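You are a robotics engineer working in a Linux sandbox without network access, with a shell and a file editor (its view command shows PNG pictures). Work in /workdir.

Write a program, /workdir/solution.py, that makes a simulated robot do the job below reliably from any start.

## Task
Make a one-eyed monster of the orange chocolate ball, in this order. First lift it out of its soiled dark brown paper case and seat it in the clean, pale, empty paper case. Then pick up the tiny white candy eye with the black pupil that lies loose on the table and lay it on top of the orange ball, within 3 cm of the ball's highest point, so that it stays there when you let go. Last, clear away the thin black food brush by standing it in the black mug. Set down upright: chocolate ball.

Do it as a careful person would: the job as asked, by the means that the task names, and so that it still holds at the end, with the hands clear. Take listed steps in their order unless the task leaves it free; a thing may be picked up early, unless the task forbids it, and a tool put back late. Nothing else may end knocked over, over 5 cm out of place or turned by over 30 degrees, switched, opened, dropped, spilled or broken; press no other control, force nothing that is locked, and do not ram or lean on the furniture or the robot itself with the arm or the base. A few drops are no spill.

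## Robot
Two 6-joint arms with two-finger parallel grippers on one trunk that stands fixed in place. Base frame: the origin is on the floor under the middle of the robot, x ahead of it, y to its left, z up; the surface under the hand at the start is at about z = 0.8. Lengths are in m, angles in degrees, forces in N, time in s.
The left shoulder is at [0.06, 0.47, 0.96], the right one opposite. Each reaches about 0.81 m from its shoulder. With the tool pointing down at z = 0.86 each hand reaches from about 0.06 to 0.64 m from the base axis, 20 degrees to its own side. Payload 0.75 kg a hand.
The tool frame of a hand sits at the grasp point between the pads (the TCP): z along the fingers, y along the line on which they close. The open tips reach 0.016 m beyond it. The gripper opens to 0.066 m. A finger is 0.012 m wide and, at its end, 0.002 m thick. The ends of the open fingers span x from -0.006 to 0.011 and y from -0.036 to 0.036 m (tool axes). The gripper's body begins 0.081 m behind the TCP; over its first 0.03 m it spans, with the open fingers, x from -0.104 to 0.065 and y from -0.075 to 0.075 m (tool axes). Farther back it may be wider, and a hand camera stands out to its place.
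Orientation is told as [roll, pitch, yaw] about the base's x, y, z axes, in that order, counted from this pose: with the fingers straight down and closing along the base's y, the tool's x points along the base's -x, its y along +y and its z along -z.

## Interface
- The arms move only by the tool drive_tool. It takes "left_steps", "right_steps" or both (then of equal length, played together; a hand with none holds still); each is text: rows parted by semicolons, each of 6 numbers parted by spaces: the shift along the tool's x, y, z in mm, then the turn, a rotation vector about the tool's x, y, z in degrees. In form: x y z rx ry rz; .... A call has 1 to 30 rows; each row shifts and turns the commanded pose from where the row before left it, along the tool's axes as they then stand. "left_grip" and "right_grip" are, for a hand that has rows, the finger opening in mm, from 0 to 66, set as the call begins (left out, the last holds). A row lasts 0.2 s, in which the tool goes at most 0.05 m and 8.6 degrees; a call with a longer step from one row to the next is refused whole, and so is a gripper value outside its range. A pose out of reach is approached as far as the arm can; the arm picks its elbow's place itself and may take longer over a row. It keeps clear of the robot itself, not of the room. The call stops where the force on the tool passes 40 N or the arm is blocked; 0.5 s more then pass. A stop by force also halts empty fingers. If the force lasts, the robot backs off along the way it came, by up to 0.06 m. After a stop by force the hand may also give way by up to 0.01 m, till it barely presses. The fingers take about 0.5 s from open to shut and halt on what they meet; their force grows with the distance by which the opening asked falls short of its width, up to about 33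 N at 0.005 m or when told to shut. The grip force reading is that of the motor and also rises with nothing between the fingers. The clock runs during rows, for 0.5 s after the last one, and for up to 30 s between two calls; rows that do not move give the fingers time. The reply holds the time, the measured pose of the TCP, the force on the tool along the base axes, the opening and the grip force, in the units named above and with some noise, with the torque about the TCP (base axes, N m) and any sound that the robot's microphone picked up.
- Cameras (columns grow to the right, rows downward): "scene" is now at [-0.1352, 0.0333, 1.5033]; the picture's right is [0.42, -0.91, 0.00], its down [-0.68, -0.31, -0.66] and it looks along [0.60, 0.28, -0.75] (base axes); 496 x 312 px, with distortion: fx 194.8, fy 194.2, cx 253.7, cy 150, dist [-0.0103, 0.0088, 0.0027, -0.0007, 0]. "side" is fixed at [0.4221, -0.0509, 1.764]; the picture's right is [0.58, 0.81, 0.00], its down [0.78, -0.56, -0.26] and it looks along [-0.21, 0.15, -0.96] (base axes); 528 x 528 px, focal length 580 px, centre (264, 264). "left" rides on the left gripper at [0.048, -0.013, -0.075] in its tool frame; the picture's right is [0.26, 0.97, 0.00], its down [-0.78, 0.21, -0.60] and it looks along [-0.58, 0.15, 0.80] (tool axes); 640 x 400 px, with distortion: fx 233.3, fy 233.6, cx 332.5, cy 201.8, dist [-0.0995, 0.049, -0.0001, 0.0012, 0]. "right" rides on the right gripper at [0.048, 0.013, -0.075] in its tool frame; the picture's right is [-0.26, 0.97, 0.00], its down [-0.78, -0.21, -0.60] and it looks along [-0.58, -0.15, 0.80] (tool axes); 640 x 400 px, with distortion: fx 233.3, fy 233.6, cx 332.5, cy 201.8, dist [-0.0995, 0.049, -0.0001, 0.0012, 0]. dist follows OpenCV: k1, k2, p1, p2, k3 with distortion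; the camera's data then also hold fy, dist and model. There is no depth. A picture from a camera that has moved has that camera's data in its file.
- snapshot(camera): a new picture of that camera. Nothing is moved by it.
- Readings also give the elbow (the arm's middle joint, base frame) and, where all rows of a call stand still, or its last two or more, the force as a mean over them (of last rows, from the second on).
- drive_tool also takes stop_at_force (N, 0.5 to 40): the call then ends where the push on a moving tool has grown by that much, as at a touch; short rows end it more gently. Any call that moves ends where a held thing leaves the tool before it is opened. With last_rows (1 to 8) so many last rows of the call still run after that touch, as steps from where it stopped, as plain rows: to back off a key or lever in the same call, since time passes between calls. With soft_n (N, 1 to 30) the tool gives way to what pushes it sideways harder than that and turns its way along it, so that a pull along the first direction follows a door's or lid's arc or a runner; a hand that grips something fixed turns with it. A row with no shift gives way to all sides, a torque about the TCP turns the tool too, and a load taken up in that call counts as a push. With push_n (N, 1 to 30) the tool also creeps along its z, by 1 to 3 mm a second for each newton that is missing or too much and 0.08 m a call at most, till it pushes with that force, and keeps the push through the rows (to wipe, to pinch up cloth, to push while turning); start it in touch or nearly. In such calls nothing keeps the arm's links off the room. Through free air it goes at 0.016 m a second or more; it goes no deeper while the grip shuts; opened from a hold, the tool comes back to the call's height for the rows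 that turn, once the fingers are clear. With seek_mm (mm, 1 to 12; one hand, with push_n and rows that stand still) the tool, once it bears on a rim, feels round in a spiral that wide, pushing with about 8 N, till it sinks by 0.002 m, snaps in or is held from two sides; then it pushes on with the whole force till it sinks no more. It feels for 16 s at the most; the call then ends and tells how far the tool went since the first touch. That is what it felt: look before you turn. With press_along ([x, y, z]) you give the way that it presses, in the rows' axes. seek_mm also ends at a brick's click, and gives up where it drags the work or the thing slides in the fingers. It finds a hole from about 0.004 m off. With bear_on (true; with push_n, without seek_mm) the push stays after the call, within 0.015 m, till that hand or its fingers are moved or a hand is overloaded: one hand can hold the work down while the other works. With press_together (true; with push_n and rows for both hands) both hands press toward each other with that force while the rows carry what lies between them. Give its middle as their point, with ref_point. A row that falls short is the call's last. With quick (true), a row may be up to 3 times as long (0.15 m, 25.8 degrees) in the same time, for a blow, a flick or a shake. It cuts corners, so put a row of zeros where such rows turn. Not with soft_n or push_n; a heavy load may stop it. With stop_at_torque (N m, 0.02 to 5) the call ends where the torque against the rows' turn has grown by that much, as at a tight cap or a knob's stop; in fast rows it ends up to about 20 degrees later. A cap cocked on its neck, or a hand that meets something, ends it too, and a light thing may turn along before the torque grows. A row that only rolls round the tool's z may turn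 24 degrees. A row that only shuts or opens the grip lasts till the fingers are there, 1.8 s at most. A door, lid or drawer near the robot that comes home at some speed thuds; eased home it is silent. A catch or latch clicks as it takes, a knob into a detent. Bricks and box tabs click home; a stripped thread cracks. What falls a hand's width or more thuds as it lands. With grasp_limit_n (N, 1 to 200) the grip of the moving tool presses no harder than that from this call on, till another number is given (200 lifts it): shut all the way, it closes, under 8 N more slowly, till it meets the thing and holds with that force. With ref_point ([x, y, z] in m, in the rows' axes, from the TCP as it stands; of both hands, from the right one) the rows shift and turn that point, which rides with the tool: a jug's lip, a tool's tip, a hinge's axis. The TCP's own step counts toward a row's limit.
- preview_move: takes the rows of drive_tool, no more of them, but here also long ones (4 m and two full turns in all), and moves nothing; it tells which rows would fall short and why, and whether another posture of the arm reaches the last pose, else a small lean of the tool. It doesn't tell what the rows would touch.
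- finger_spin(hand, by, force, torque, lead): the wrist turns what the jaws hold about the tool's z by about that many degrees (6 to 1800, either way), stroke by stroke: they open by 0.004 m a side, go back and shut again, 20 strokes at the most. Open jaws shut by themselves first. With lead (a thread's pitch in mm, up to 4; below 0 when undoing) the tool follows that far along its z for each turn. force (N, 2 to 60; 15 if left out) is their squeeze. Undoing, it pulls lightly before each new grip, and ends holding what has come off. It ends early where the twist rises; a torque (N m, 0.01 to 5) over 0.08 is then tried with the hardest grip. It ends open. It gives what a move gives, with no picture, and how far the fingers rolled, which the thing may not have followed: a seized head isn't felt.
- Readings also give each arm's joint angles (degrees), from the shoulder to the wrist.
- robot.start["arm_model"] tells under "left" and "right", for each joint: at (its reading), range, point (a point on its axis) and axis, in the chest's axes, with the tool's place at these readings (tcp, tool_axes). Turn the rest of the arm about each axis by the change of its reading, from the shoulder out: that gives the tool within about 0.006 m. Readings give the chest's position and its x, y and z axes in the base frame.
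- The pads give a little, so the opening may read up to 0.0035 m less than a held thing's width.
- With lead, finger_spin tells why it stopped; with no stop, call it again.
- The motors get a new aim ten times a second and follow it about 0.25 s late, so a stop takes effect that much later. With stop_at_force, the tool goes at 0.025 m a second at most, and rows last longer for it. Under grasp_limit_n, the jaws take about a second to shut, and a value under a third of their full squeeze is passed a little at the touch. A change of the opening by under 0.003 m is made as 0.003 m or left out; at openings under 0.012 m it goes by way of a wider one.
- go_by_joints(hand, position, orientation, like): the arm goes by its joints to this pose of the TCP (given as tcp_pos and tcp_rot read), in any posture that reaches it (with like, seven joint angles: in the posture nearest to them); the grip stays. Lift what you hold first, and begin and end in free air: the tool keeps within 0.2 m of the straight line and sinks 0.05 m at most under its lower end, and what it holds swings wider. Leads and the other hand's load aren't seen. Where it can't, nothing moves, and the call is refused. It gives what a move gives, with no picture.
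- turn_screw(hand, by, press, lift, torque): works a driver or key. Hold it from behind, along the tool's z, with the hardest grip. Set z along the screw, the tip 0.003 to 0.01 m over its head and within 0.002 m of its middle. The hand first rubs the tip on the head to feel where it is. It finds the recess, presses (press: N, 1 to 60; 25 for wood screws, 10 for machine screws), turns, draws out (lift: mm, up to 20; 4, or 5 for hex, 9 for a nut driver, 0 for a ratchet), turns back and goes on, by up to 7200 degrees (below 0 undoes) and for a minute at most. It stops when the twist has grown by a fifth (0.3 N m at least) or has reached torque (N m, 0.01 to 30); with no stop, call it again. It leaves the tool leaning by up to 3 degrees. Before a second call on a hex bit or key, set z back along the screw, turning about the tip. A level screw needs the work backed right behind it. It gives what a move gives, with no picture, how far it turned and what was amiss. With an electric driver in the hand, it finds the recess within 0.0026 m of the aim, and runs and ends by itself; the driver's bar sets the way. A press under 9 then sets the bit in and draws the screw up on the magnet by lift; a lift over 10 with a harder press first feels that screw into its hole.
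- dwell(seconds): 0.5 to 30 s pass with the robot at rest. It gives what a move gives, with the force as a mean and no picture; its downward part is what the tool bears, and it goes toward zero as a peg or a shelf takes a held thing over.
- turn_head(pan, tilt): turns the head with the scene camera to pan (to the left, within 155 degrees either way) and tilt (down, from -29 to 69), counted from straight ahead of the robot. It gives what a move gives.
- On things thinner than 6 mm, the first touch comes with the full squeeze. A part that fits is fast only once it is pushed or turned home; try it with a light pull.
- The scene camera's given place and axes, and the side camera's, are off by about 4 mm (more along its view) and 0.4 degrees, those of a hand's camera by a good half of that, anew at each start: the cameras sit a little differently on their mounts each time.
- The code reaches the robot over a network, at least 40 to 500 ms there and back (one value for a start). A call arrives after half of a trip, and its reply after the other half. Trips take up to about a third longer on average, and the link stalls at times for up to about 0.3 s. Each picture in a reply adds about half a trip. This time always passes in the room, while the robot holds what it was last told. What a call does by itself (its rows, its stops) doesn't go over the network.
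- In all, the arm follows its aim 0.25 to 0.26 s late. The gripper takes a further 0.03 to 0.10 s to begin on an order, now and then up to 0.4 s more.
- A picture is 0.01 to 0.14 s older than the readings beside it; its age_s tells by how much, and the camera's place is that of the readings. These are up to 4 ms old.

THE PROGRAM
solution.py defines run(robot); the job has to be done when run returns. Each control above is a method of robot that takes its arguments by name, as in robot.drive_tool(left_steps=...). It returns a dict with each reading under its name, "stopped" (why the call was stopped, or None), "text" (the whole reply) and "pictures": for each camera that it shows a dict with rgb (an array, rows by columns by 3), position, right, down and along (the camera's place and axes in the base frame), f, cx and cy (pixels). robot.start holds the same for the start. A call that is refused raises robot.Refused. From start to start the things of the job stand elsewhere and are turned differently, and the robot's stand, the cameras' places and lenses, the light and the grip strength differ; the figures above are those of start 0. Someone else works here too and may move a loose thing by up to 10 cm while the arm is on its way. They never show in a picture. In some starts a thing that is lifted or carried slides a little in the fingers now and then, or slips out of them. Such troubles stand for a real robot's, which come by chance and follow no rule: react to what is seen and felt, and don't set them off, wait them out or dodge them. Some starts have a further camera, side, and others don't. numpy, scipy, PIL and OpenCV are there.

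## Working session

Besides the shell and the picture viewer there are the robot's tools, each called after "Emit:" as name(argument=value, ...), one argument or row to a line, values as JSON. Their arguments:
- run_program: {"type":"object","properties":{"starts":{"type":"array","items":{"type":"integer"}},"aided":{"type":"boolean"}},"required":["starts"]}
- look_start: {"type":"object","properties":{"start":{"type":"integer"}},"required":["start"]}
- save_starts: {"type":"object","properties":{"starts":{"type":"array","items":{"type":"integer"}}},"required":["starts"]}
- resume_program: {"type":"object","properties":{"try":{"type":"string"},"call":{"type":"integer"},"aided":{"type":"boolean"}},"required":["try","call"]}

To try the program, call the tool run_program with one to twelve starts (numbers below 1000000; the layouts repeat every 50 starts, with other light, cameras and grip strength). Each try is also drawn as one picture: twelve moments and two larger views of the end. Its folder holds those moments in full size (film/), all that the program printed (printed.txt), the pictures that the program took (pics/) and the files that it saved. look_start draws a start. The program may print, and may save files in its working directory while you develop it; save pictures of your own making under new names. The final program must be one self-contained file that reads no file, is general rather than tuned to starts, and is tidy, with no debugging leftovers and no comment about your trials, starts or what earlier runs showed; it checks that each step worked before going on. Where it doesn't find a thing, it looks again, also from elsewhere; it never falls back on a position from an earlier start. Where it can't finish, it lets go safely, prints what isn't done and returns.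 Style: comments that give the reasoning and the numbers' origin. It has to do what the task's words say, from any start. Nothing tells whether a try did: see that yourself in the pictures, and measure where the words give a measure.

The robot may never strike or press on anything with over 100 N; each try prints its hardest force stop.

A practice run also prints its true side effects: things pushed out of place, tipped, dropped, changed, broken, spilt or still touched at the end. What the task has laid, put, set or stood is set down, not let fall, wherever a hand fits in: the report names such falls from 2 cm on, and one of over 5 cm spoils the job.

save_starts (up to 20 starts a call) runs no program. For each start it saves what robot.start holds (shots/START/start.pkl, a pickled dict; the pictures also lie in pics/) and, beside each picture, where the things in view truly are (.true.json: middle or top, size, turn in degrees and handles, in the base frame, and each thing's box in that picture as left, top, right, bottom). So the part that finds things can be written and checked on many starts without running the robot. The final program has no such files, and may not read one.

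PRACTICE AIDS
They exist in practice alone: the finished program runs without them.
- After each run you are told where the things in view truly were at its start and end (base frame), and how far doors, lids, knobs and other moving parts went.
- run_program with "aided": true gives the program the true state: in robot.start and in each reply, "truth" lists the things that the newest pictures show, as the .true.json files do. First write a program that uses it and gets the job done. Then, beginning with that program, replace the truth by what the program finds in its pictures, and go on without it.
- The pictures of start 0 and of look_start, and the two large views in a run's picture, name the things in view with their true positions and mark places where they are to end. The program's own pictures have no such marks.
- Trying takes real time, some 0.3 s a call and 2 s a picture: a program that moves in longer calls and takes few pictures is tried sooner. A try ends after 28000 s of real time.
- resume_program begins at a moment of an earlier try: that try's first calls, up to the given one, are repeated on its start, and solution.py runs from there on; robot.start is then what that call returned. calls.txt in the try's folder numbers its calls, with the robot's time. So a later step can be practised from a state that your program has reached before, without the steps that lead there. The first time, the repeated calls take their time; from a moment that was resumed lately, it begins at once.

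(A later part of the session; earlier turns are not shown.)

```bash
cd /workdir && cut -c1-150 runs/012_start3/out.txt | sed -n '8,75p' | grep -v 'sight mug'; python lg.py 012_start3 41 116 | cut -c1-200
```

```text
 34 # plan ball right 25.0 0.7073938456715376
 36 # sight clean case [array([1.16, 3.57, 0.  ])]
 39 # sight ball [array([-0.47,  0.49,  0.9 ])]
 44 # sight ball [array([-0.54,  0.08,  0.89])]
 46 # miss [1.42 0.66 0.72]
 50 # grip ball 0.0625 9.8
 52 # in hand [ 2.37  0.16 -5.79] 0.0625 9.8
 53 Trouble: the right arm was stopped: stopped in row 22 (right hand): the held thing left the tool; the commanded pose is now the measured one
 62 # search ball [404.91  70.06 800.  ] [(np.float64(0.6083333333333333), array([ 476.31, -124.96,  833.  ]))]
 62 # plan ball right 25.0 0.6182006122008505
 65 # sight clean case [array([-5.97, 24.92,  0.  ])]
 65 Trouble: the clean case has moved
 68 # plan ball right 29.999999999999996 0.5658407346410208
 70 # sight clean case [array([-0.1 , -0.31,  0.  ])]
 73 # sight ball [array([ 0.99,  1.25, -0.98])]
 77 # sight ball [array([-1.38,  0.67,  2.09])]
 82 # miss [ 0.93 -1.03  0.66]
 86 # grip ball 0.0625 10.0
 88 # in hand [ 0.58 -0.06 -6.05] 0.0625 10.2
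 90 # in hand [ 3.93  0.15 -0.13] 0.0625 9.9
 90 # pleats 0.5160969755152625 [3.3 0.5 0. ]
 91 # in hand [ 3.93  0.17 -0.11] 0.0625 9.9
 96 # in hand [ 3.97  0.11 -0.19] 0.0625 10.0
 98 # touch [ 0.05 -0.23  1.18]
 99 # pleats (np.float64(0.41265457633133307), array([0.39, 0.1 , 0.83]))
105 # sight ball [array([ 0.85, -1.61,  1.9 ])]
105 # seated 0.7489339830148843 [-1.6  0.5 -5.9] 0.8349022405643614
105 # plan eye left 14.999999999999998 0.8341480019337572
109 # sight eye [array([ 1.73, -3.95, -0.  ])]
115 # sight eye []
115 Trouble: the eye isn't where it was
121 # search eye [ 253.96 -105.18  800.  ] [(np.float64(0.5361589157581329), array([ 251.9 , -101.12,  804.  ]))]
121 # plan eye left 14.999999999999998 0.8353964984210157
124 # sight eye [array([ 1.56, -3.73,  0.  ])]
127 # sight eye [array([ 1.09, -1.77, -0.  ])]
130 # touch [ 0.8 -1.6  5.9]
131 # touch [ 0.83 -1.72  5.01]
132 # touch [ 0.86 -2.23  4.71]
133 Trouble: the eye isn't where it was
139 # search eye [ 254.55 -106.62  800.  ] [(np.float64(0.4618658673763275), array([ 251.99, -101.11,  804.  ]))]
139 # plan eye left 14.999999999999998 0.8352922816338118
142 # sight eye [array([ 1.35, -4.16,  0.  ])]
146 # sight eye [array([ 1.02, -1.27,  0.  ])]
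149 # touch [ 0.96 -2.28  4.69]
150 # touch [ 1.06 -2.37  4.69]
151 Trouble: the eye isn't where it was
157 # search eye [ 254.37 -106.54  800.  ] [(np.float64(0.5435583466291427), array([ 252.05, -100.8 ,  804.  ]))]
157 # plan eye left 14.999999999999998 0.8369457684602062
160 # sight eye [array([ 1.53, -4.36,  0.  ])]
163 # sight eye [array([ 0.88, -1.53, -0.  ])]
166 # touch [ 1.45 -1.77  4.61]
167 # touch [ 1.67 -2.08  4.51]
41 86.1 r 10 [428.  -91.  860.1] F [-11.  -12.3   2.3] o 66.0 0.1    
42 87.5 r 4 [428.9 -90.9 860.4] F [ -9.8 -10.8   2.9] o 66.0 0.0    
43 88.9 r 4 [429.4 -90.5 860.4] F [-11.2  -9.4   2.6] o 66.0 0.0    
45 90.6 r 4 [429.9 -90.3 858.3] F [-0.3  0.5  6.2] o 66.0 0.1    
46 92.9 r 8 [430.5 -89.8 841.6] F [3.1 1.9 6.4] o 66.0 0.1    soiled pa[430 -90 815 -90   0] 
48 94.1 r 2 [430.6 -89.7 841.4] F [ 4.   6.2 -0.6] o 66.0 0.0    chocolate[430 -90 833 -89   0] soiled pa[430 -90 814 -89   0] 
49 95.7 r 4 [431.  -89.8 841.5] F [ 3.9  5.6 -0.3] o 62.5 10.1 0   chocolate[431 -91 833 -89   0] 
50 96.7 r 2 [430.9 -89.8 841.6] F [ 3.7  4.3 -0.4] o 62.5 9.8    
51 99.5 r 11 [429.3 -92.9 883.3] F [ -0.9  -0.8 -10.9] o 62.5 9.8    chocolate[429 -94 875 -90   0] 
53 105.6 r 25 [403.   60.6 881.2] F [3.4 6.4 1.1] o 34.3 0.1  stopped in row 22 (right hand): the held thing left the tool  chocolate[458 -72 832 128 132] paper cas[394  96 814  29   0] soiled pa[ 423
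54 106.8 r 3 [403.   60.5 881. ] F [3.2 6.3 1.9] o 6.5 0.0    chocolate[ 473 -128  832  -82   41] soiled pa[ 406 -146  814 -119    0] 
55 107.9 r 2 [403.3  60.5 881.9] F [ 8.3 13.1 -5.4] o 0.0 7.8    
56 109.7 r 4 [404.   61.3 884.6] F [13.8 22.5 -1.4] o 66.0 0.1 66   
57 112.5 r 11 [404.1  61.9 946.3] F [-1.6 -0.1 -9.7] o 66.0 0.0    
58 117.4 r 21 [ 300.4 -359.8 1070.3] F [12.2  7.3  5.3] o 66.0 0.0    
59 118.2 r 1 [ 300.5 -358.7 1065.8] F [-1.4 -1.5  1.8] o 66.0 0.0    
60 119.1 l 1 [ 304.6  452.1 1065.6] F [-4.3  1.9  0.4] o 66.0 0.0    
61 123.4 l 18 [400.9  80.7 969.8] F [-13.1  16.1  -3.8] o 66.0 0.2    
63 128.8 l 18 [ 308.   447.6 1068.2] F [14.2 -2.9  5.5] o 66.0 0.1    
64 133.3 r 19 [379.8  35.5 926.4] F [-11.9 -19.5  -1.2] o 66.0 0.0    
66 138.0 r 19 [ 301.6 -359.3 1064.7] F [12.3  6.3  4.4] o 66.0 0.0    
67 138.8 r 1 [ 301.  -358.8 1064.3] F [ 0.8 -0.4  3.2] o 66.0 0.1    
68 139.7 l 1 [ 306.6  451.  1067.3] F [-0.7 -0.9  3.6] o 66.0 0.1    
69 144.8 r 19 [366.   48.6 923.8] F [-10.3 -19.   -0.2] o 66.0 0.1    
72 149.0 r 15 [ 427.4 -111.1  932.3] F [ 9.  13.1 -3.1] o 66.0 0.1    
75 152.4 r 11 [ 476.6 -127.2  861.2] F [-12.5 -13.7   2.6] o 66.0 0.0    
76 153.8 r 4 [ 477.6 -127.4  863.2] F [-3.  -4.2 -7. ] o 66.0 0.1    
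78 155.5 r 4 [ 476.3 -124.6  863.4] F [14.4 18.2 -3.7] o 66.0 0.1    chocolate[ 473 -128  832  -82   42] 
79 156.9 r 4 [ 474.5 -127.9  860.8] F [14.1 18.7 -5.9] o 66.0 0.0    
80 158.3 r 4 [ 475.1 -127.6  862.7] F [-2.5 -2.7 -8.8] o 66.0 0.0    
81 159.8 r 4 [ 476.  -127.5  863.8] F [-2.6 -1.4 -7.9] o 66.0 0.1    
82 162.0 r 8 [ 477.  -126.3  846.5] F [4.4 3.7 6.3] o 66.0 0.1    
84 163.3 r 2 [ 476.4 -126.   845.1] F [-0.9 -2.6 -2.8] o 66.0 0.0    
85 164.9 r 4 [ 475.9 -126.7  845.3] F [-4.1 -7.2  0. ] o 62.5 9.4 0   soiled pa[ 406 -146  814 -120    0] 
86 165.9 r 2 [ 476.1 -126.5  845.6] F [-4.4 -6.2 -0.2] o 62.5 10.0    
87 168.8 r 11 [ 475.  -126.6  886.7] F [ -0.9  -1.2 -10.1] o 62.5 10.2    chocolate[ 472 -127  874  -82   41] soiled pa[ 405 -146  814 -120    0] 
88   snap  chocolate[ 473 -127  874  -82   41]
89 172.9 r 16 [390.7  90.6 878.7] F [-11.7 -21.2   0. ] o 62.5 9.9    chocolate[392  93 866  -2  42] 
92 174.9 r 4 [393.7  92.8 869.2] F [-14.7 -23.9   1.1] o 62.5 9.8    chocolate[395  95 856  -2  42] 
93 176.3 r 4 [394.3  93.7 868.8] F [-16.8 -26.6  -1. ] o 62.5 10.1    chocolate[395  96 856  -1  42] 
94 177.8 r 4 [394.   92.2 865.8] F [ 6.5 10.2 -6.8] o 62.5 9.6    chocolate[395  94 853  -1  41] 
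95 179.2 r 4 [395.8  94.3 869.4] F [ 4.7  7.5 -6.6] o 62.5 10.0    chocolate[397  97 856  -2  42] 
97 181.9 r 9 [395.   93.2 845.9] F [1.7 3.5 7.4] o 62.5 9.7    chocolate[396  95 833  -2  42] paper cas[395  96 814  29   0] 
98 183.1 r 3 [395.3  93.6 845.9] F [1.4 2.2 7.6] o 62.5 9.7    chocolate[397  96 833  -2  42] paper cas[395  97 814  29   0] 
100 184.4 r 2 [395.2  93.6 845.8] F [10.5 18.2  3. ] o 62.5 9.7    
101 186.7 r 4 [395.6  94.2 846. ] F [-2.7 -4.8  0.3] o 66.0 0.1 66   
102 189.5 r 11 [395.9  94.  891.5] F [-0.9 -1.4 -8.7] o 66.0 0.1    
103 194.8 r 23 [ 301.6 -359.1 1064.5] F [12.6  6.7  4.2] o 66.0 0.0    
104 199.0 l 18 [407.6  94.4 941.4] F [-13.4  15.3  -1.7] o 66.0 0.0    
106 203.2 l 11 [236.7 -80.2 932.1] F [-6.1 24.1 -2. ] o 66.0 0.0    
107 204.4 l 2 [237.  -80.6 932.8] F [  3.4 -12.3   1.6] o 66.0 0.1    
108 206.0 l 4 [236.9 -80.5 932.7] F [  3.3 -11.8   2.2] o 24.0 0.1 24   
111 209.8 l 13 [ 248.9 -110.6  827.8] F [-9.1 25.1  2.5] o 24.0 0.1    
112 211.2 l 4 [ 248.7 -111.5  827.9] F [-8.1 26.5  0.9] o 24.0 0.1    
113 212.6 l 4 [ 248.4 -111.9  830.5] F [ 1.4 -1.6 -8.9] o 24.0 0.0    
114 214.1 l 4 [ 247.8 -112.4  830.6] F [  4.5 -15.8  -5.7] o 24.0 0.1    
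116 215.1 r 1 [ 299.3 -359.7 1063.6] F [-6.  -4.3 -3.5] o 66.0 0.0    
```

```bash
cd /workdir; ls; wc -l src/*; cat build.sh dev.sh ed.py
```

```text
build.sh
common.py
dev.sh
ed.py
fing.py
fing2.py
fingfit.pkl
lg.py
lib.py
map.npy
mont.py
offl.py
old
pics
plot.py
pm.py
poses.pkl
pv.py
rp.py
runs
shots
solution.py
src
start0
t1.py
t10.py
t11.py
t12.py
t13.py
t14.py
t15.py
t16.py
t17.py
t18.py
t19.py
t2.py
t20.py
t3.py
t4.py
t5.py
t6.py
t7.py
t8.py
t9.py
tmap.py
vis0.py
x1.py
   17 src/a_head.py
  100 src/b_const.py
  114 src/c_view.py
  279 src/d_arm.py
  140 src/e_cal.py
   64 src/f1_ball.py
   30 src/f2_eye.py
  115 src/f3_case.py
   63 src/f4_brush.py
  110 src/g_room.py
  239 src/h_work.py
  321 src/i_job.py
   49 src/z_dev.py
 1641 total
#!/bin/bash
# usage: build.sh [extra dev files]
cd /workdir
cat $(ls src/[a-y]_*.py src/[a-y][0-9]_*.py | LC_ALL=C sort) > lib.py
[ "$1" = lib ] || cat lib.py "$@" > solution.py
#!/bin/bash
# dev.sh [try call [experiment file]]
cd /workdir; ./build.sh src/z_dev.py $3
[ -n "$1" ] && sed -i "s/^RESUME = None/RESUME = ('$1', $2)/" solution.py
python -c "import ast;ast.parse(open('solution.py').read())"
def sub(f,a,b,n=1):
    f='/workdir/src/'+f; s=open(f).read(); assert s.count(a)>=1,(f,a); assert n==0 or s.count(a)==n,(f,a,s.count(a)); open(f,'w').write(s.replace(a,b))
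def between(f,a,b,new):
    f='/workdir/src/'+f; s=open(f).read(); i=s.index(a); j=s.index(b,i) if b else len(s); open(f,'w').write(s[:i]+new+s[j:])
```

```bash
cd /workdir; cat src/a_head.py src/b_const.py src/c_view.py src/d_arm.py
```

```text
"""One-eyed chocolate monster: ball into the clean case, eye onto the ball, brush into the mug.

The arms' readings are off by several degrees and their joints stick, while the ball leaves
1 mm of play on either side of the open fingers. So the program first calibrates itself (each
hand camera against its fingertips, the joints against the table's pattern), then measures every
thing from close by just before it acts, and checks each step in a new picture.

Units are m, s, N and radians, unless a name or a comment says otherwise.
"""
import collections
import itertools

import cv2
import numpy as np
from scipy.ndimage import binary_closing, grey_closing, label, map_coordinates, uniform_filter1d
from scipy.optimize import least_squares

# ---------------------------------------------------------------- sizes

TABLE = 0.8                     # height of the table top
UP = np.array([0.0, 0.0, 1.0])
BALL_R = 0.032
BALL_Z = TABLE + 0.033          # its middle, when it rests on a case's paper floor
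CASE_R = 0.0385                 # middle of the pleated rim
CASE_Z = TABLE + 0.029
PLEATS = 50
EYE_H = 0.004
EYE_R = 0.0053
PUPIL_R = 0.0025
BRUSH_L = 0.153
BRUSH_Z = TABLE + 0.003         # its axis, when it lies on the table
MUG_R = 0.039
RIM_R = 0.0372                  # middle of its pale rim
MUG_Z = TABLE + 0.095
MUG_FLOOR = TABLE + 0.007

# The part of the table in which the hands can work: x from, x to, y from, y to.
ZONE = (0.16, 0.62, -0.36, 0.50)
BACK_X, BACK_Z = 0.645, 0.96    # behind it stand the decorations, the nearest candle this high
SAFE_Z = MUG_Z + 0.02           # fingertips at this height clear all that stands in it
MOVED = 0.012                   # two looks at a thing that hasn't been moved agree within this

# The gripper in tool axes. The fingers are wedges that end in an edge 9.7 mm long and 2.2 mm
# thick. All poses below are those of TIP, the point midway between the two edges.
TIP = np.array([0.0035, 0.0, 0.0165])
TIP_HALF = 0.0049
TIP_THICK = 0.0022
FLARE_NEAR, FLARE_FAR = 0.208, 0.354    # slopes of a wedge's sides, toward and away from the camera
FLARE_OUT, FLARE_IN = 0.406, 0.095      # slopes of its back and of its pad
FULL_OPEN = 66                          # mm


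class Trouble(Exception):
    """A step did not go as planned; it can be begun anew from a fresh look."""


# ---------------------------------------------------------------- geometry

def unit(v):
    return v / np.linalg.norm(v, axis=-1, keepdims=True)


def rot(vector):
    return cv2.Rodrigues(np.asarray(vector, float))[0]


def rotvec(matrix):
    return cv2.Rodrigues(np.ascontiguousarray(matrix))[0].ravel()


def angle_about(axis, a, b):
    """The turn about a unit axis that brings a into the half plane of b."""
    return np.arctan2(axis @ np.cross(a, b), a @ b - (a @ axis) * (b @ axis))


def heading(angle):
    return np.stack([np.cos(angle), np.sin(angle), np.zeros_like(angle)], -1)


def circle(count):
    return heading(np.arange(count) * 2 * np.pi / count)


def attitude(yaw, lean):
    """Tool axes with the jaws level and the fingers leaning from straight down toward yaw."""
    return rot(UP * yaw) @ rot([0.0, -lean, 0.0]) @ np.diag([-1.0, 1.0, -1.0])


def at_height(point, z):
    return np.array([point[0], point[1], z])


def around(point, reach):
    """The part of the zone near a point."""
    return (max(point[0] - reach, ZONE[0]), min(point[0] + reach, ZONE[1]),
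            max(point[1] - reach, ZONE[2]), min(point[1] + reach, ZONE[3]))


def in_zone(points, zone):
    x, y = points[..., 0], points[..., 1]
    return (zone[0] < x) & (x < zone[1]) & (zone[2] < y) & (y < zone[3])


def apart(a, b):
    """Distance in plan; of two things with ends, the greater of the distances between them."""
    return float(np.linalg.norm((a - b)[..., :2], axis=-1).max())


def middle_of(place):
    return place.reshape(-1, 3).mean(0)


def best(options):
    """Of tuples that begin with a score, the one with the highest."""
    return max(options, key=lambda option: option[0])


# ---------------------------------------------------------------- pictures

class View:
    """A picture with the pose and the lens of its camera."""

    def __init__(self, picture):
        self.rgb = picture["rgb"].astype(np.float32)
        self.place = np.array(picture["position"], float)
        self.axes = np.column_stack([picture["right"], picture["down"], picture["along"]])
        self.f = picture["f"]
        self.lens = np.array([[self.f, 0, picture["cx"]],
                              [0, picture.get("fy", self.f), picture["cy"]], [0, 0, 1]])
        self.dist = np.array(picture.get("dist", np.zeros(5)), float)
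        self.free = np.ones(self.rgb.shape[:2], np.uint8)   # 0 where the own fingers hide the room
        self.grey = self.rgb[..., 0] + self.rgb[..., 1] + 10    # the warm light has little blue

    def pixels(self, points):
        """Where points appear; those behind the camera or far off its axis go off the picture."""
        local = (np.asarray(points) - self.place) @ self.axes
        depth = np.maximum(local[..., 2], 1e-6)
        x, y = np.clip(local[..., 0] / depth, -4, 4), np.clip(local[..., 1] / depth, -4, 4)
        k1, k2, p1, p2, k3 = self.dist
        rr = x * x + y * y
        gain = np.where(rr < 4, 1 + rr * (k1 + rr * (k2 + rr * k3)), 9.0)
        u = x * gain + 2 * p1 * x * y + p2 * (rr + 2 * x * x)
        v = y * gain + p1 * (rr + 2 * y * y) + 2 * p2 * x * y
        return np.stack([self.lens[0, 0] * u + self.lens[0, 2],
                         self.lens[1, 1] * v + self.lens[1, 2]], -1)

    def rays(self, pixels):
        flat = cv2.undistortPointsIter(np.asarray(pixels, float).reshape(-1, 1, 2), self.lens,
                                       self.dist, None, None, (cv2.TERM_CRITERIA_COUNT, 20, 0))
        return unit(np.column_stack([flat[:, 0], np.ones(len(flat))]) @ self.axes.T)

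    def on_level(self, pixels, z):
        rays = self.rays(pixels)
        return self.place + rays * (z - self.place[2]) / np.minimum(rays[:, 2:], -1e-3)

    def sample(self, image, points):
        return sample(image, self.pixels(points))

    def shows(self, points):
        pixels = self.pixels(points)
        return map_coordinates(self.free, [pixels[..., 1], pixels[..., 0]], order=0, cval=0) > 0

    def plan(self, image, grid):
        """The image as seen from straight above on a grid of points, and where it is valid."""
        pixels = self.pixels(grid).astype(np.float32)
        return (cv2.remap(image, pixels, None, cv2.INTER_LINEAR, borderMode=cv2.BORDER_REPLICATE),
                cv2.remap(self.free, pixels, None, cv2.INTER_NEAREST) > 0)

    def hide_ball(self, middle):
        """Blank out a ball, and 3 px round it."""
        way = middle - self.place
        first = unit(np.cross(way, self.axes[:, 1]))
        out = circle(40)[:, :2] @ [first, unit(np.cross(way, first))]
        size = np.tan(np.arcsin(BALL_R / np.linalg.norm(way)) + 3 / self.f)
        cv2.fillPoly(self.free, [self.pixels(self.place + unit(way) + size * out).astype(np.int32)], 0)

    def wood(self):
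        """The grey of the bare table, which fills at least a quarter of any picture of it."""
        return np.percentile(self.grey[self.free > 0], 80)

    def threads(self, middle, radius):
        """The share of a level circle's light that is lost to dark lines under 6 mm wide."""
        points = middle + radius * circle(int(2 * np.pi * radius / 0.0005))
        grey, shown = self.sample(self.grey, points), self.shows(points)
        return np.sum(shown * (1 - grey / grey_closing(grey, 13, mode="wrap"))) / max(shown.sum(), 1)


def sample(image, pixels):
    if image.ndim == 3:
        return np.stack([sample(image[..., c], pixels) for c in range(3)], -1)
    return map_coordinates(image, [pixels[..., 1], pixels[..., 0]], order=1, mode="nearest")


def level_grid(zone, z, step):
    x, y = np.meshgrid(np.arange(zone[0], zone[1], step), np.arange(zone[2], zone[3], step),
                       indexing="ij")
    return np.stack([x, y, np.full_like(x, z)], -1)


def blur(image, sigma, valid=None):
    """Gaussian mean, over the valid pixels alone if these are given."""
    if valid is None:
        return cv2.GaussianBlur(image.astype(np.float32), (0, 0), sigma)
    return blur(image * valid, sigma) / (blur(valid, sigma) + 1e-6)


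def disc(radius):
    size = 2 * int(round(radius)) + 1
    return cv2.getStructuringElement(cv2.MORPH_ELLIPSE, (size, size))


def ring(radius):
    """A kernel that holds just the rim of a disc."""
    return disc(radius) - np.pad(disc(radius - 1), 1)


def peaks(score, least, gap):
    """Rows and columns of a score's local maxima, the highest first."""
    found = np.argwhere((score > least) & (score == cv2.dilate(score, disc(gap))))
    return found[np.argsort(-score[tuple(found.T)])]


def half_way(profiles, starts, span):
    """For each row, the fractional index at which a step from starts to starts + span is half done."""
    part = np.take_along_axis(profiles, (starts[:, None] + np.arange(span + 1))[..., None], 1)
    step = part[:, -2:].mean(1) - part[:, :2].mean(1)
    done = np.einsum("nkc,nc->nk", part - part[:, :2].mean(1, keepdims=True), step)
    done = np.clip(done / ((step ** 2).sum(1, keepdims=True) + 1e-6), 0, 1)
    return starts + span + 0.5 - done.sum(1)


# ---------------------------------------------------------------- one arm

JOINTS = [0, 1, 3, 4, 5, 6]     # the third of the seven readings is a joint that this arm lacks
LEVERS = np.array([0.6, 0.6, 0.45, 0.2, 0.2, 0.08])     # roughly, from each joint to the tips
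# A joint starts to move when its aim lies this far below or above it. The shoulder carries the
# arm, so its band shifts and widens with the wrist's reach, by SAG for each metre.
BAND = np.radians([[-0.12, 0.0, -0.8, -0.1, -0.25, -0.15], [0.12, 0.4, 0.05, 0.1, 0.2, 0.15]])
SAG = np.radians([[0, -5.5, 0, 0, 0, 0], [0, -1.35, 0, 0, 0, 0]])
# The share of a miss that goes into a band. It is small since each move also scatters by 0.2 degrees.
LEARNING = np.array([0.1, 0.25, 0.25, 0.1, 0.2, 0.1])


def finger_corners(opening, depths):
    """For each finger, the corners of its cross sections at these depths behind the tips."""
    return np.array([[[x, side * (opening / 2 + y), -d] for d in depths
                      for x in (TIP_HALF + FLARE_NEAR * d, -TIP_HALF - FLARE_FAR * d)
                      for y in (0.0, TIP_THICK + FLARE_OUT * d)] for side in (-1, 1)])


class Chain:
    """The arm's kinematics, from the robot's own model. Its last three axes meet in the wrist."""

    def __init__(self, model, chest):
        self.limits = np.radians(model["range"])[JOINTS]
        self.points = np.array(model["point"])[JOINTS] + chest
        self.axes = unit(np.array(model["axis"])[JOINTS])
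        self.tool = rot(rotvec(np.transpose(model["tool_axes"])))
        self.tcp = np.array(model["tcp"]) + chest
        # Restate the model for all joints at zero.
        self.tcp, self.tool, self.points, self.axes = self.walk(-np.radians(model["at"])[JOINTS])
        self.shoulder = self.points[1]
        self.upper = self.points[2] - self.shoulder
        self.fore = self.points[4] - self.points[2]
        self.wrist = self.tool.T @ (self.points[4] - self.tcp)
        self.straight = angle_about(self.axes[2], self.fore, self.upper)

    def walk(self, q):
        turn, shift, points, axes = np.eye(3), np.zeros(3), [], []
        for point, axis, angle in zip(self.points, self.axes, q):
            points.append(turn @ point + shift)
            axes.append(turn @ axis)
            turn = turn @ rot(axis * angle)
            shift = points[-1] - turn @ point
        return turn @ self.tcp + shift, turn @ self.tool, np.array(points), np.array(axes)

    def pose(self, q):
        return self.walk(q)[:2]

    def jacobian(self, q):
        tcp, _, points, axes = self.walk(q)
        return np.vstack([np.cross(axes, tcp - points).T, axes.T])

    def solve(self, tcp, tool):
        """Joint angles with the elbow up and the wrist bent down, or None out of reach."""
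        a = self.axes
        reach = tcp + tool @ self.wrist - self.shoulder
        upper, fore = np.linalg.norm(self.upper), np.linalg.norm(self.fore)
        bend = (reach @ reach - upper ** 2 - fore ** 2) / (2 * upper * fore)
        if abs(bend) > 1:
            return None
        q = np.zeros(6)
        q[0] = angle_about(a[0], np.cross(a[1], UP), reach)
        q[2] = self.straight + np.arccos(bend)
        q[1] = angle_about(a[1], self.upper + rot(a[2] * q[2]) @ self.fore,
                           rot(-a[0] * q[0]) @ reach)
        rest = (rot(a[0] * q[0]) @ rot(a[1] * q[1]) @ rot(a[2] * q[2])).T @ tool @ self.tool.T
        q[4] = np.arccos(np.clip(a[3] @ rest @ a[5] * np.sign(a[3] @ a[5]), -1, 1))
        q[3] = angle_about(a[3], rot(a[4] * q[4]) @ a[5], rest @ a[5])
        q[5] = angle_about(a[5], a[4], (rot(a[3] * q[3]) @ rot(a[4] * q[4])).T @ rest @ a[4])
        return q


class Arm:
    """One arm with its camera. Joint angles here are readings; poses are calibrated ones."""

    def __init__(self, robot, side):
        self.robot, self.side = robot, side
        self.sign = 1 if side == "left" else -1
        start = robot.start
        self.chain = Chain(start["arm_model"][side], np.array(start["chest position"]))
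        self.offsets = np.zeros(6)      # true joint angles less their readings
        self.tip = TIP.copy()           # the fingertips' true place on the wrist
        self.learnt = np.zeros((2, 6))  # what free moves have shown about the friction bands
        self.take(start)
        self.aim = self.q.copy()
        self.load = np.empty((0, 3))    # points of what it holds, from the tips in tool axes
        view = View(start["pictures"][side])
        tcp, tool = self.chain.pose(self.q)
        self.lens_place = tool.T @ (view.place - tcp) - TIP     # the camera, seen from the tips
        self.lens_axes = rot(rotvec(tool.T @ view.axes))

    def take(self, reply):
        """Note a reply's readings. The TCP is read finer than the joints, so it refines them."""
        q = np.radians(reply[self.side + "_joint angles"])[JOINTS]
        roll, pitch, yaw = np.radians(reply[self.side + "_tcp_rot"])
        tool = rot(UP * yaw) @ rot([0, pitch, 0]) @ rot([roll, 0, 0]) @ attitude(0, 0)
        tcp, rough = self.chain.pose(q)
        miss = np.r_[reply[self.side + "_tcp_pos"] - tcp, rotvec(tool @ rough.T)]
        # Weights are one over the readings' steps: 0.1 mm, 0.1 degrees.
        weight = np.repeat([1e4, 573.0], 3)
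        rows = np.vstack([self.chain.jacobian(q) * weight[:, None], np.eye(6) * 573.0])
        self.q = q + np.linalg.lstsq(rows, np.r_[miss * weight, np.zeros(6)], rcond=None)[0]
        self.opening = reply[self.side + "_opening"]
        self.squeeze = reply[self.side + "_finger_force"]

    def pose(self, q=None):
        tcp, tool = self.chain.pose((self.q if q is None else q) + self.offsets)
        return tcp + tool @ self.tip, tool

    def joints(self, tip, tool):
        """Readings at which the fingertips have this pose, or None if the arm can't take it well."""
        q = self.chain.solve(tip - tool @ self.tip, tool)
        if q is None:
            return None
        q = q - self.offsets
        return q if self.leeway(q) > 0 else None

    def leeway(self, q):
        """How far the joints are from their stops and from a stretched elbow or a straight wrist.

        4 degrees are kept in hand at the stops for the friction bands; near the two singular
        postures small steps of the tool would take large ones of the joints.
        """
        limits = self.chain.limits
        return min((q - limits[:, 0]).min() - np.radians(4), (limits[:, 1] - q).min() - np.radians(4),
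                   q[2] - self.chain.straight - np.radians(14), q[4] - np.radians(12))

    def bearing(self, point):
        """The yaw at which the hand points away from its shoulder."""
        return np.arctan2(*(point - self.chain.shoulder)[1::-1])

    # ------------------------------------------------------------ motion

    def jump(self, q):
        """Go through free air by the joints. This also tells where the aim is after a stop."""
        tcp, tool = self.chain.pose(q)
        turn = tool @ attitude(0, 0).T
        angles = [np.arctan2(turn[2, 1], turn[2, 2]), -np.arcsin(turn[2, 0]),
                  np.arctan2(turn[1, 0], turn[0, 0])]
        self.take(self.robot.go_by_joints(
            hand=self.side, position=tcp.tolist(), orientation=np.degrees(angles).tolist(),
            like=np.degrees(np.insert(q, 2, 0.0)).tolist()))
        self.aim = q.copy()

    def send(self, aims, **options):
        """Play joint aims as rows of drive_tool, which allows 30 rows of 50 mm and 8.6 degrees."""
        rows, aim = [], self.aim
        tcp, tool = self.chain.pose(aim)
        for goal in aims:
            end, end_tool = self.chain.pose(goal)
            parts = int(max(np.linalg.norm(end - tcp) / 0.045,
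                            np.linalg.norm(rotvec(tool.T @ end_tool)) / np.radians(7.8))) + 1
            for q in np.linspace(aim, goal, parts + 1)[1:]:
                end, end_tool = self.chain.pose(q)
                row = np.r_[tool.T @ (end - tcp) * 1000, np.degrees(rotvec(tool.T @ end_tool))]
                rows.append((" ".join("%.4f" % value for value in row), q))
                tcp, tool = end, end_tool
            aim = goal
        for first in range(0, len(rows), 30):
            part = rows[first:first + 30]
            reply = self.robot.drive_tool(
                **{self.side + "_steps": "; ".join(text for text, _ in part)}, **options)
            self.take(reply)
            self.aim = part[-1][1].copy()
            if reply["stopped"]:
                self.aim = self.q.copy()
                raise Trouble("the %s arm was stopped: %s" % (self.side, reply["stopped"]))

    def band(self, q):
        return BAND + SAG * apart(self.chain.walk(q)[2][4], self.chain.shoulder) + self.learnt

    def follow(self, path, free=True):
        """Go along joint waypoints, one a row, with each joint's aim led by its friction band.

        With free false the hand may touch something, so nothing is learnt about the bands.
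        """
        last, lead, aims = self.q, self.aim - self.q, []
        way = np.zeros(6, int)
        for q in path:
            # A step that moves the tips by under 0.5 mm isn't worth crossing a band for.
            moving = np.abs(q - last) * LEVERS > 0.0005
            way = np.where(moving, np.sign(q - last), way).astype(int)
            lead = np.choose(way + 1, [self.band(q)[0], lead, self.band(q)[1]])
            if not aims:
                aims.append(last + lead)    # take up the slack first, so that all start together
            last = np.where(moving, q, last)
            aims.append(last + lead)
        self.send(aims + aims[-1:] * 2)     # two still rows let the joints come to rest
        if free:
            miss = np.clip(last - self.q, -np.radians(1), np.radians(1))
            self.learnt += LEARNING * miss * [way < 0, way > 0]

    def line(self, tip, tool, step):
        """Joint waypoints for a straight move of the fingertips, step apart."""
        here, now = self.pose()
        turn = rotvec(tool @ now.T)
        count = int(max(np.linalg.norm(tip - here) / step, np.linalg.norm(turn) / np.radians(6))) + 1
        path = []
        for part in np.arange(1, count + 1) / count:
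            turned = rot(turn * part) @ now
            q = self.chain.solve(here + (tip - here) * part - turned @ self.tip, turned)
            if q is None or self.leeway(q - self.offsets) < -np.radians(3.5):
                raise Trouble("the %s arm can't go straight there" % self.side)
            path.append(q - self.offsets)
        return path

    def slide(self, tip, tool=None, step=0.012, within=None, free=True):
        """Move straight; with within, correct until the fingertips are that near."""
        tool = self.pose()[1] if tool is None else tool
        self.follow(self.line(tip, tool, step), free)
        for _ in range(3 if within else 0):
            if np.linalg.norm(self.pose()[0] - tip) < within:
                break
            self.follow(self.line(tip, tool, step), free)

    def lower(self, tip, tool, past=0.012):
        """Go down to 4 mm above tip, then 2 mm at a time to past below it; True if held up before.

        On the way down each joint rides on its band's edge, so in free air it follows such a step
        to 0.5 mm, and a lag of 2 mm is a touch. The arm is so soft that this presses with 2 to 3 N.
        """
        self.slide(tip + 0.004 * UP, tool, step=0.004, free=False)
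        asked = self.pose()[0][2]
        for _ in range(12):
            here, now = self.pose()
            step = min(here[2] - tip[2] + past, 0.002)
            if step < 0.0005:
                break
            self.send([self.aim + self.line(here - step * UP, now, 1)[-1] - self.q] * 3)
            asked -= step
            print("# touch", 1000 * (self.pose()[0] - tip))  # DEV
            if self.pose()[0][2] > max(asked + 0.002, here[2] - 0.001):
                return True
        return False

    def rise(self, height):
        """Go straight up, slowly and without learning: the fingers may be touching something."""
        self.slide(self.pose()[0] + height * UP, step=0.006, free=False)

    def grip(self, mm, newtons=200):
        """Set the opening, and wait until the jaws stand still.

        First the aims go to the middle of their bands: fingers that press on the table would
        drag and jolt, and a hand that presses on what it lets go would sink.
        """
        self.send([self.q + self.band(self.q).mean(0)] * 2)
        self.send([self.aim] * 4, **{self.side + "_grip": mm, "grasp_limit_n": newtons})
        for _ in range(5):
            before = self.opening
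            if abs(before - mm / 1000) < 0.001:
                break
            self.send([self.aim] * 2)
            if abs(self.opening - before) < 0.0003:
                break

    # ------------------------------------------------------------ the hand camera

    def mount(self, view, q):
        tip, tool = self.pose(q)
        view.place, view.axes = tip + tool @ self.lens_place, tool @ self.lens_axes

    def look(self):
        view = View(self.robot.snapshot(camera=self.side)["pictures"][self.side])
        view.arm, view.q, view.opening = self, self.q.copy(), self.opening
        self.mount(view, self.q)
        self.mask_fingers(view)
        return view

    def mask_fingers(self, view):
        """Blank out the fingers, as far back as the camera sees them."""
        tip, tool = self.pose(view.q)
        view.free[:] = 1
        for corners in finger_corners(view.opening, (0.0, 0.08)):
            edges = np.linspace(corners[:, None], corners[None], 9).reshape(-1, 3)
            pixels = np.clip(view.pixels(tip + edges @ tool.T), -2000, 2000)
            cv2.fillConvexPoly(view.free, cv2.convexHull(pixels.astype(np.int32)), 0)
        view.free = cv2.erode(view.free, disc(4))
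```

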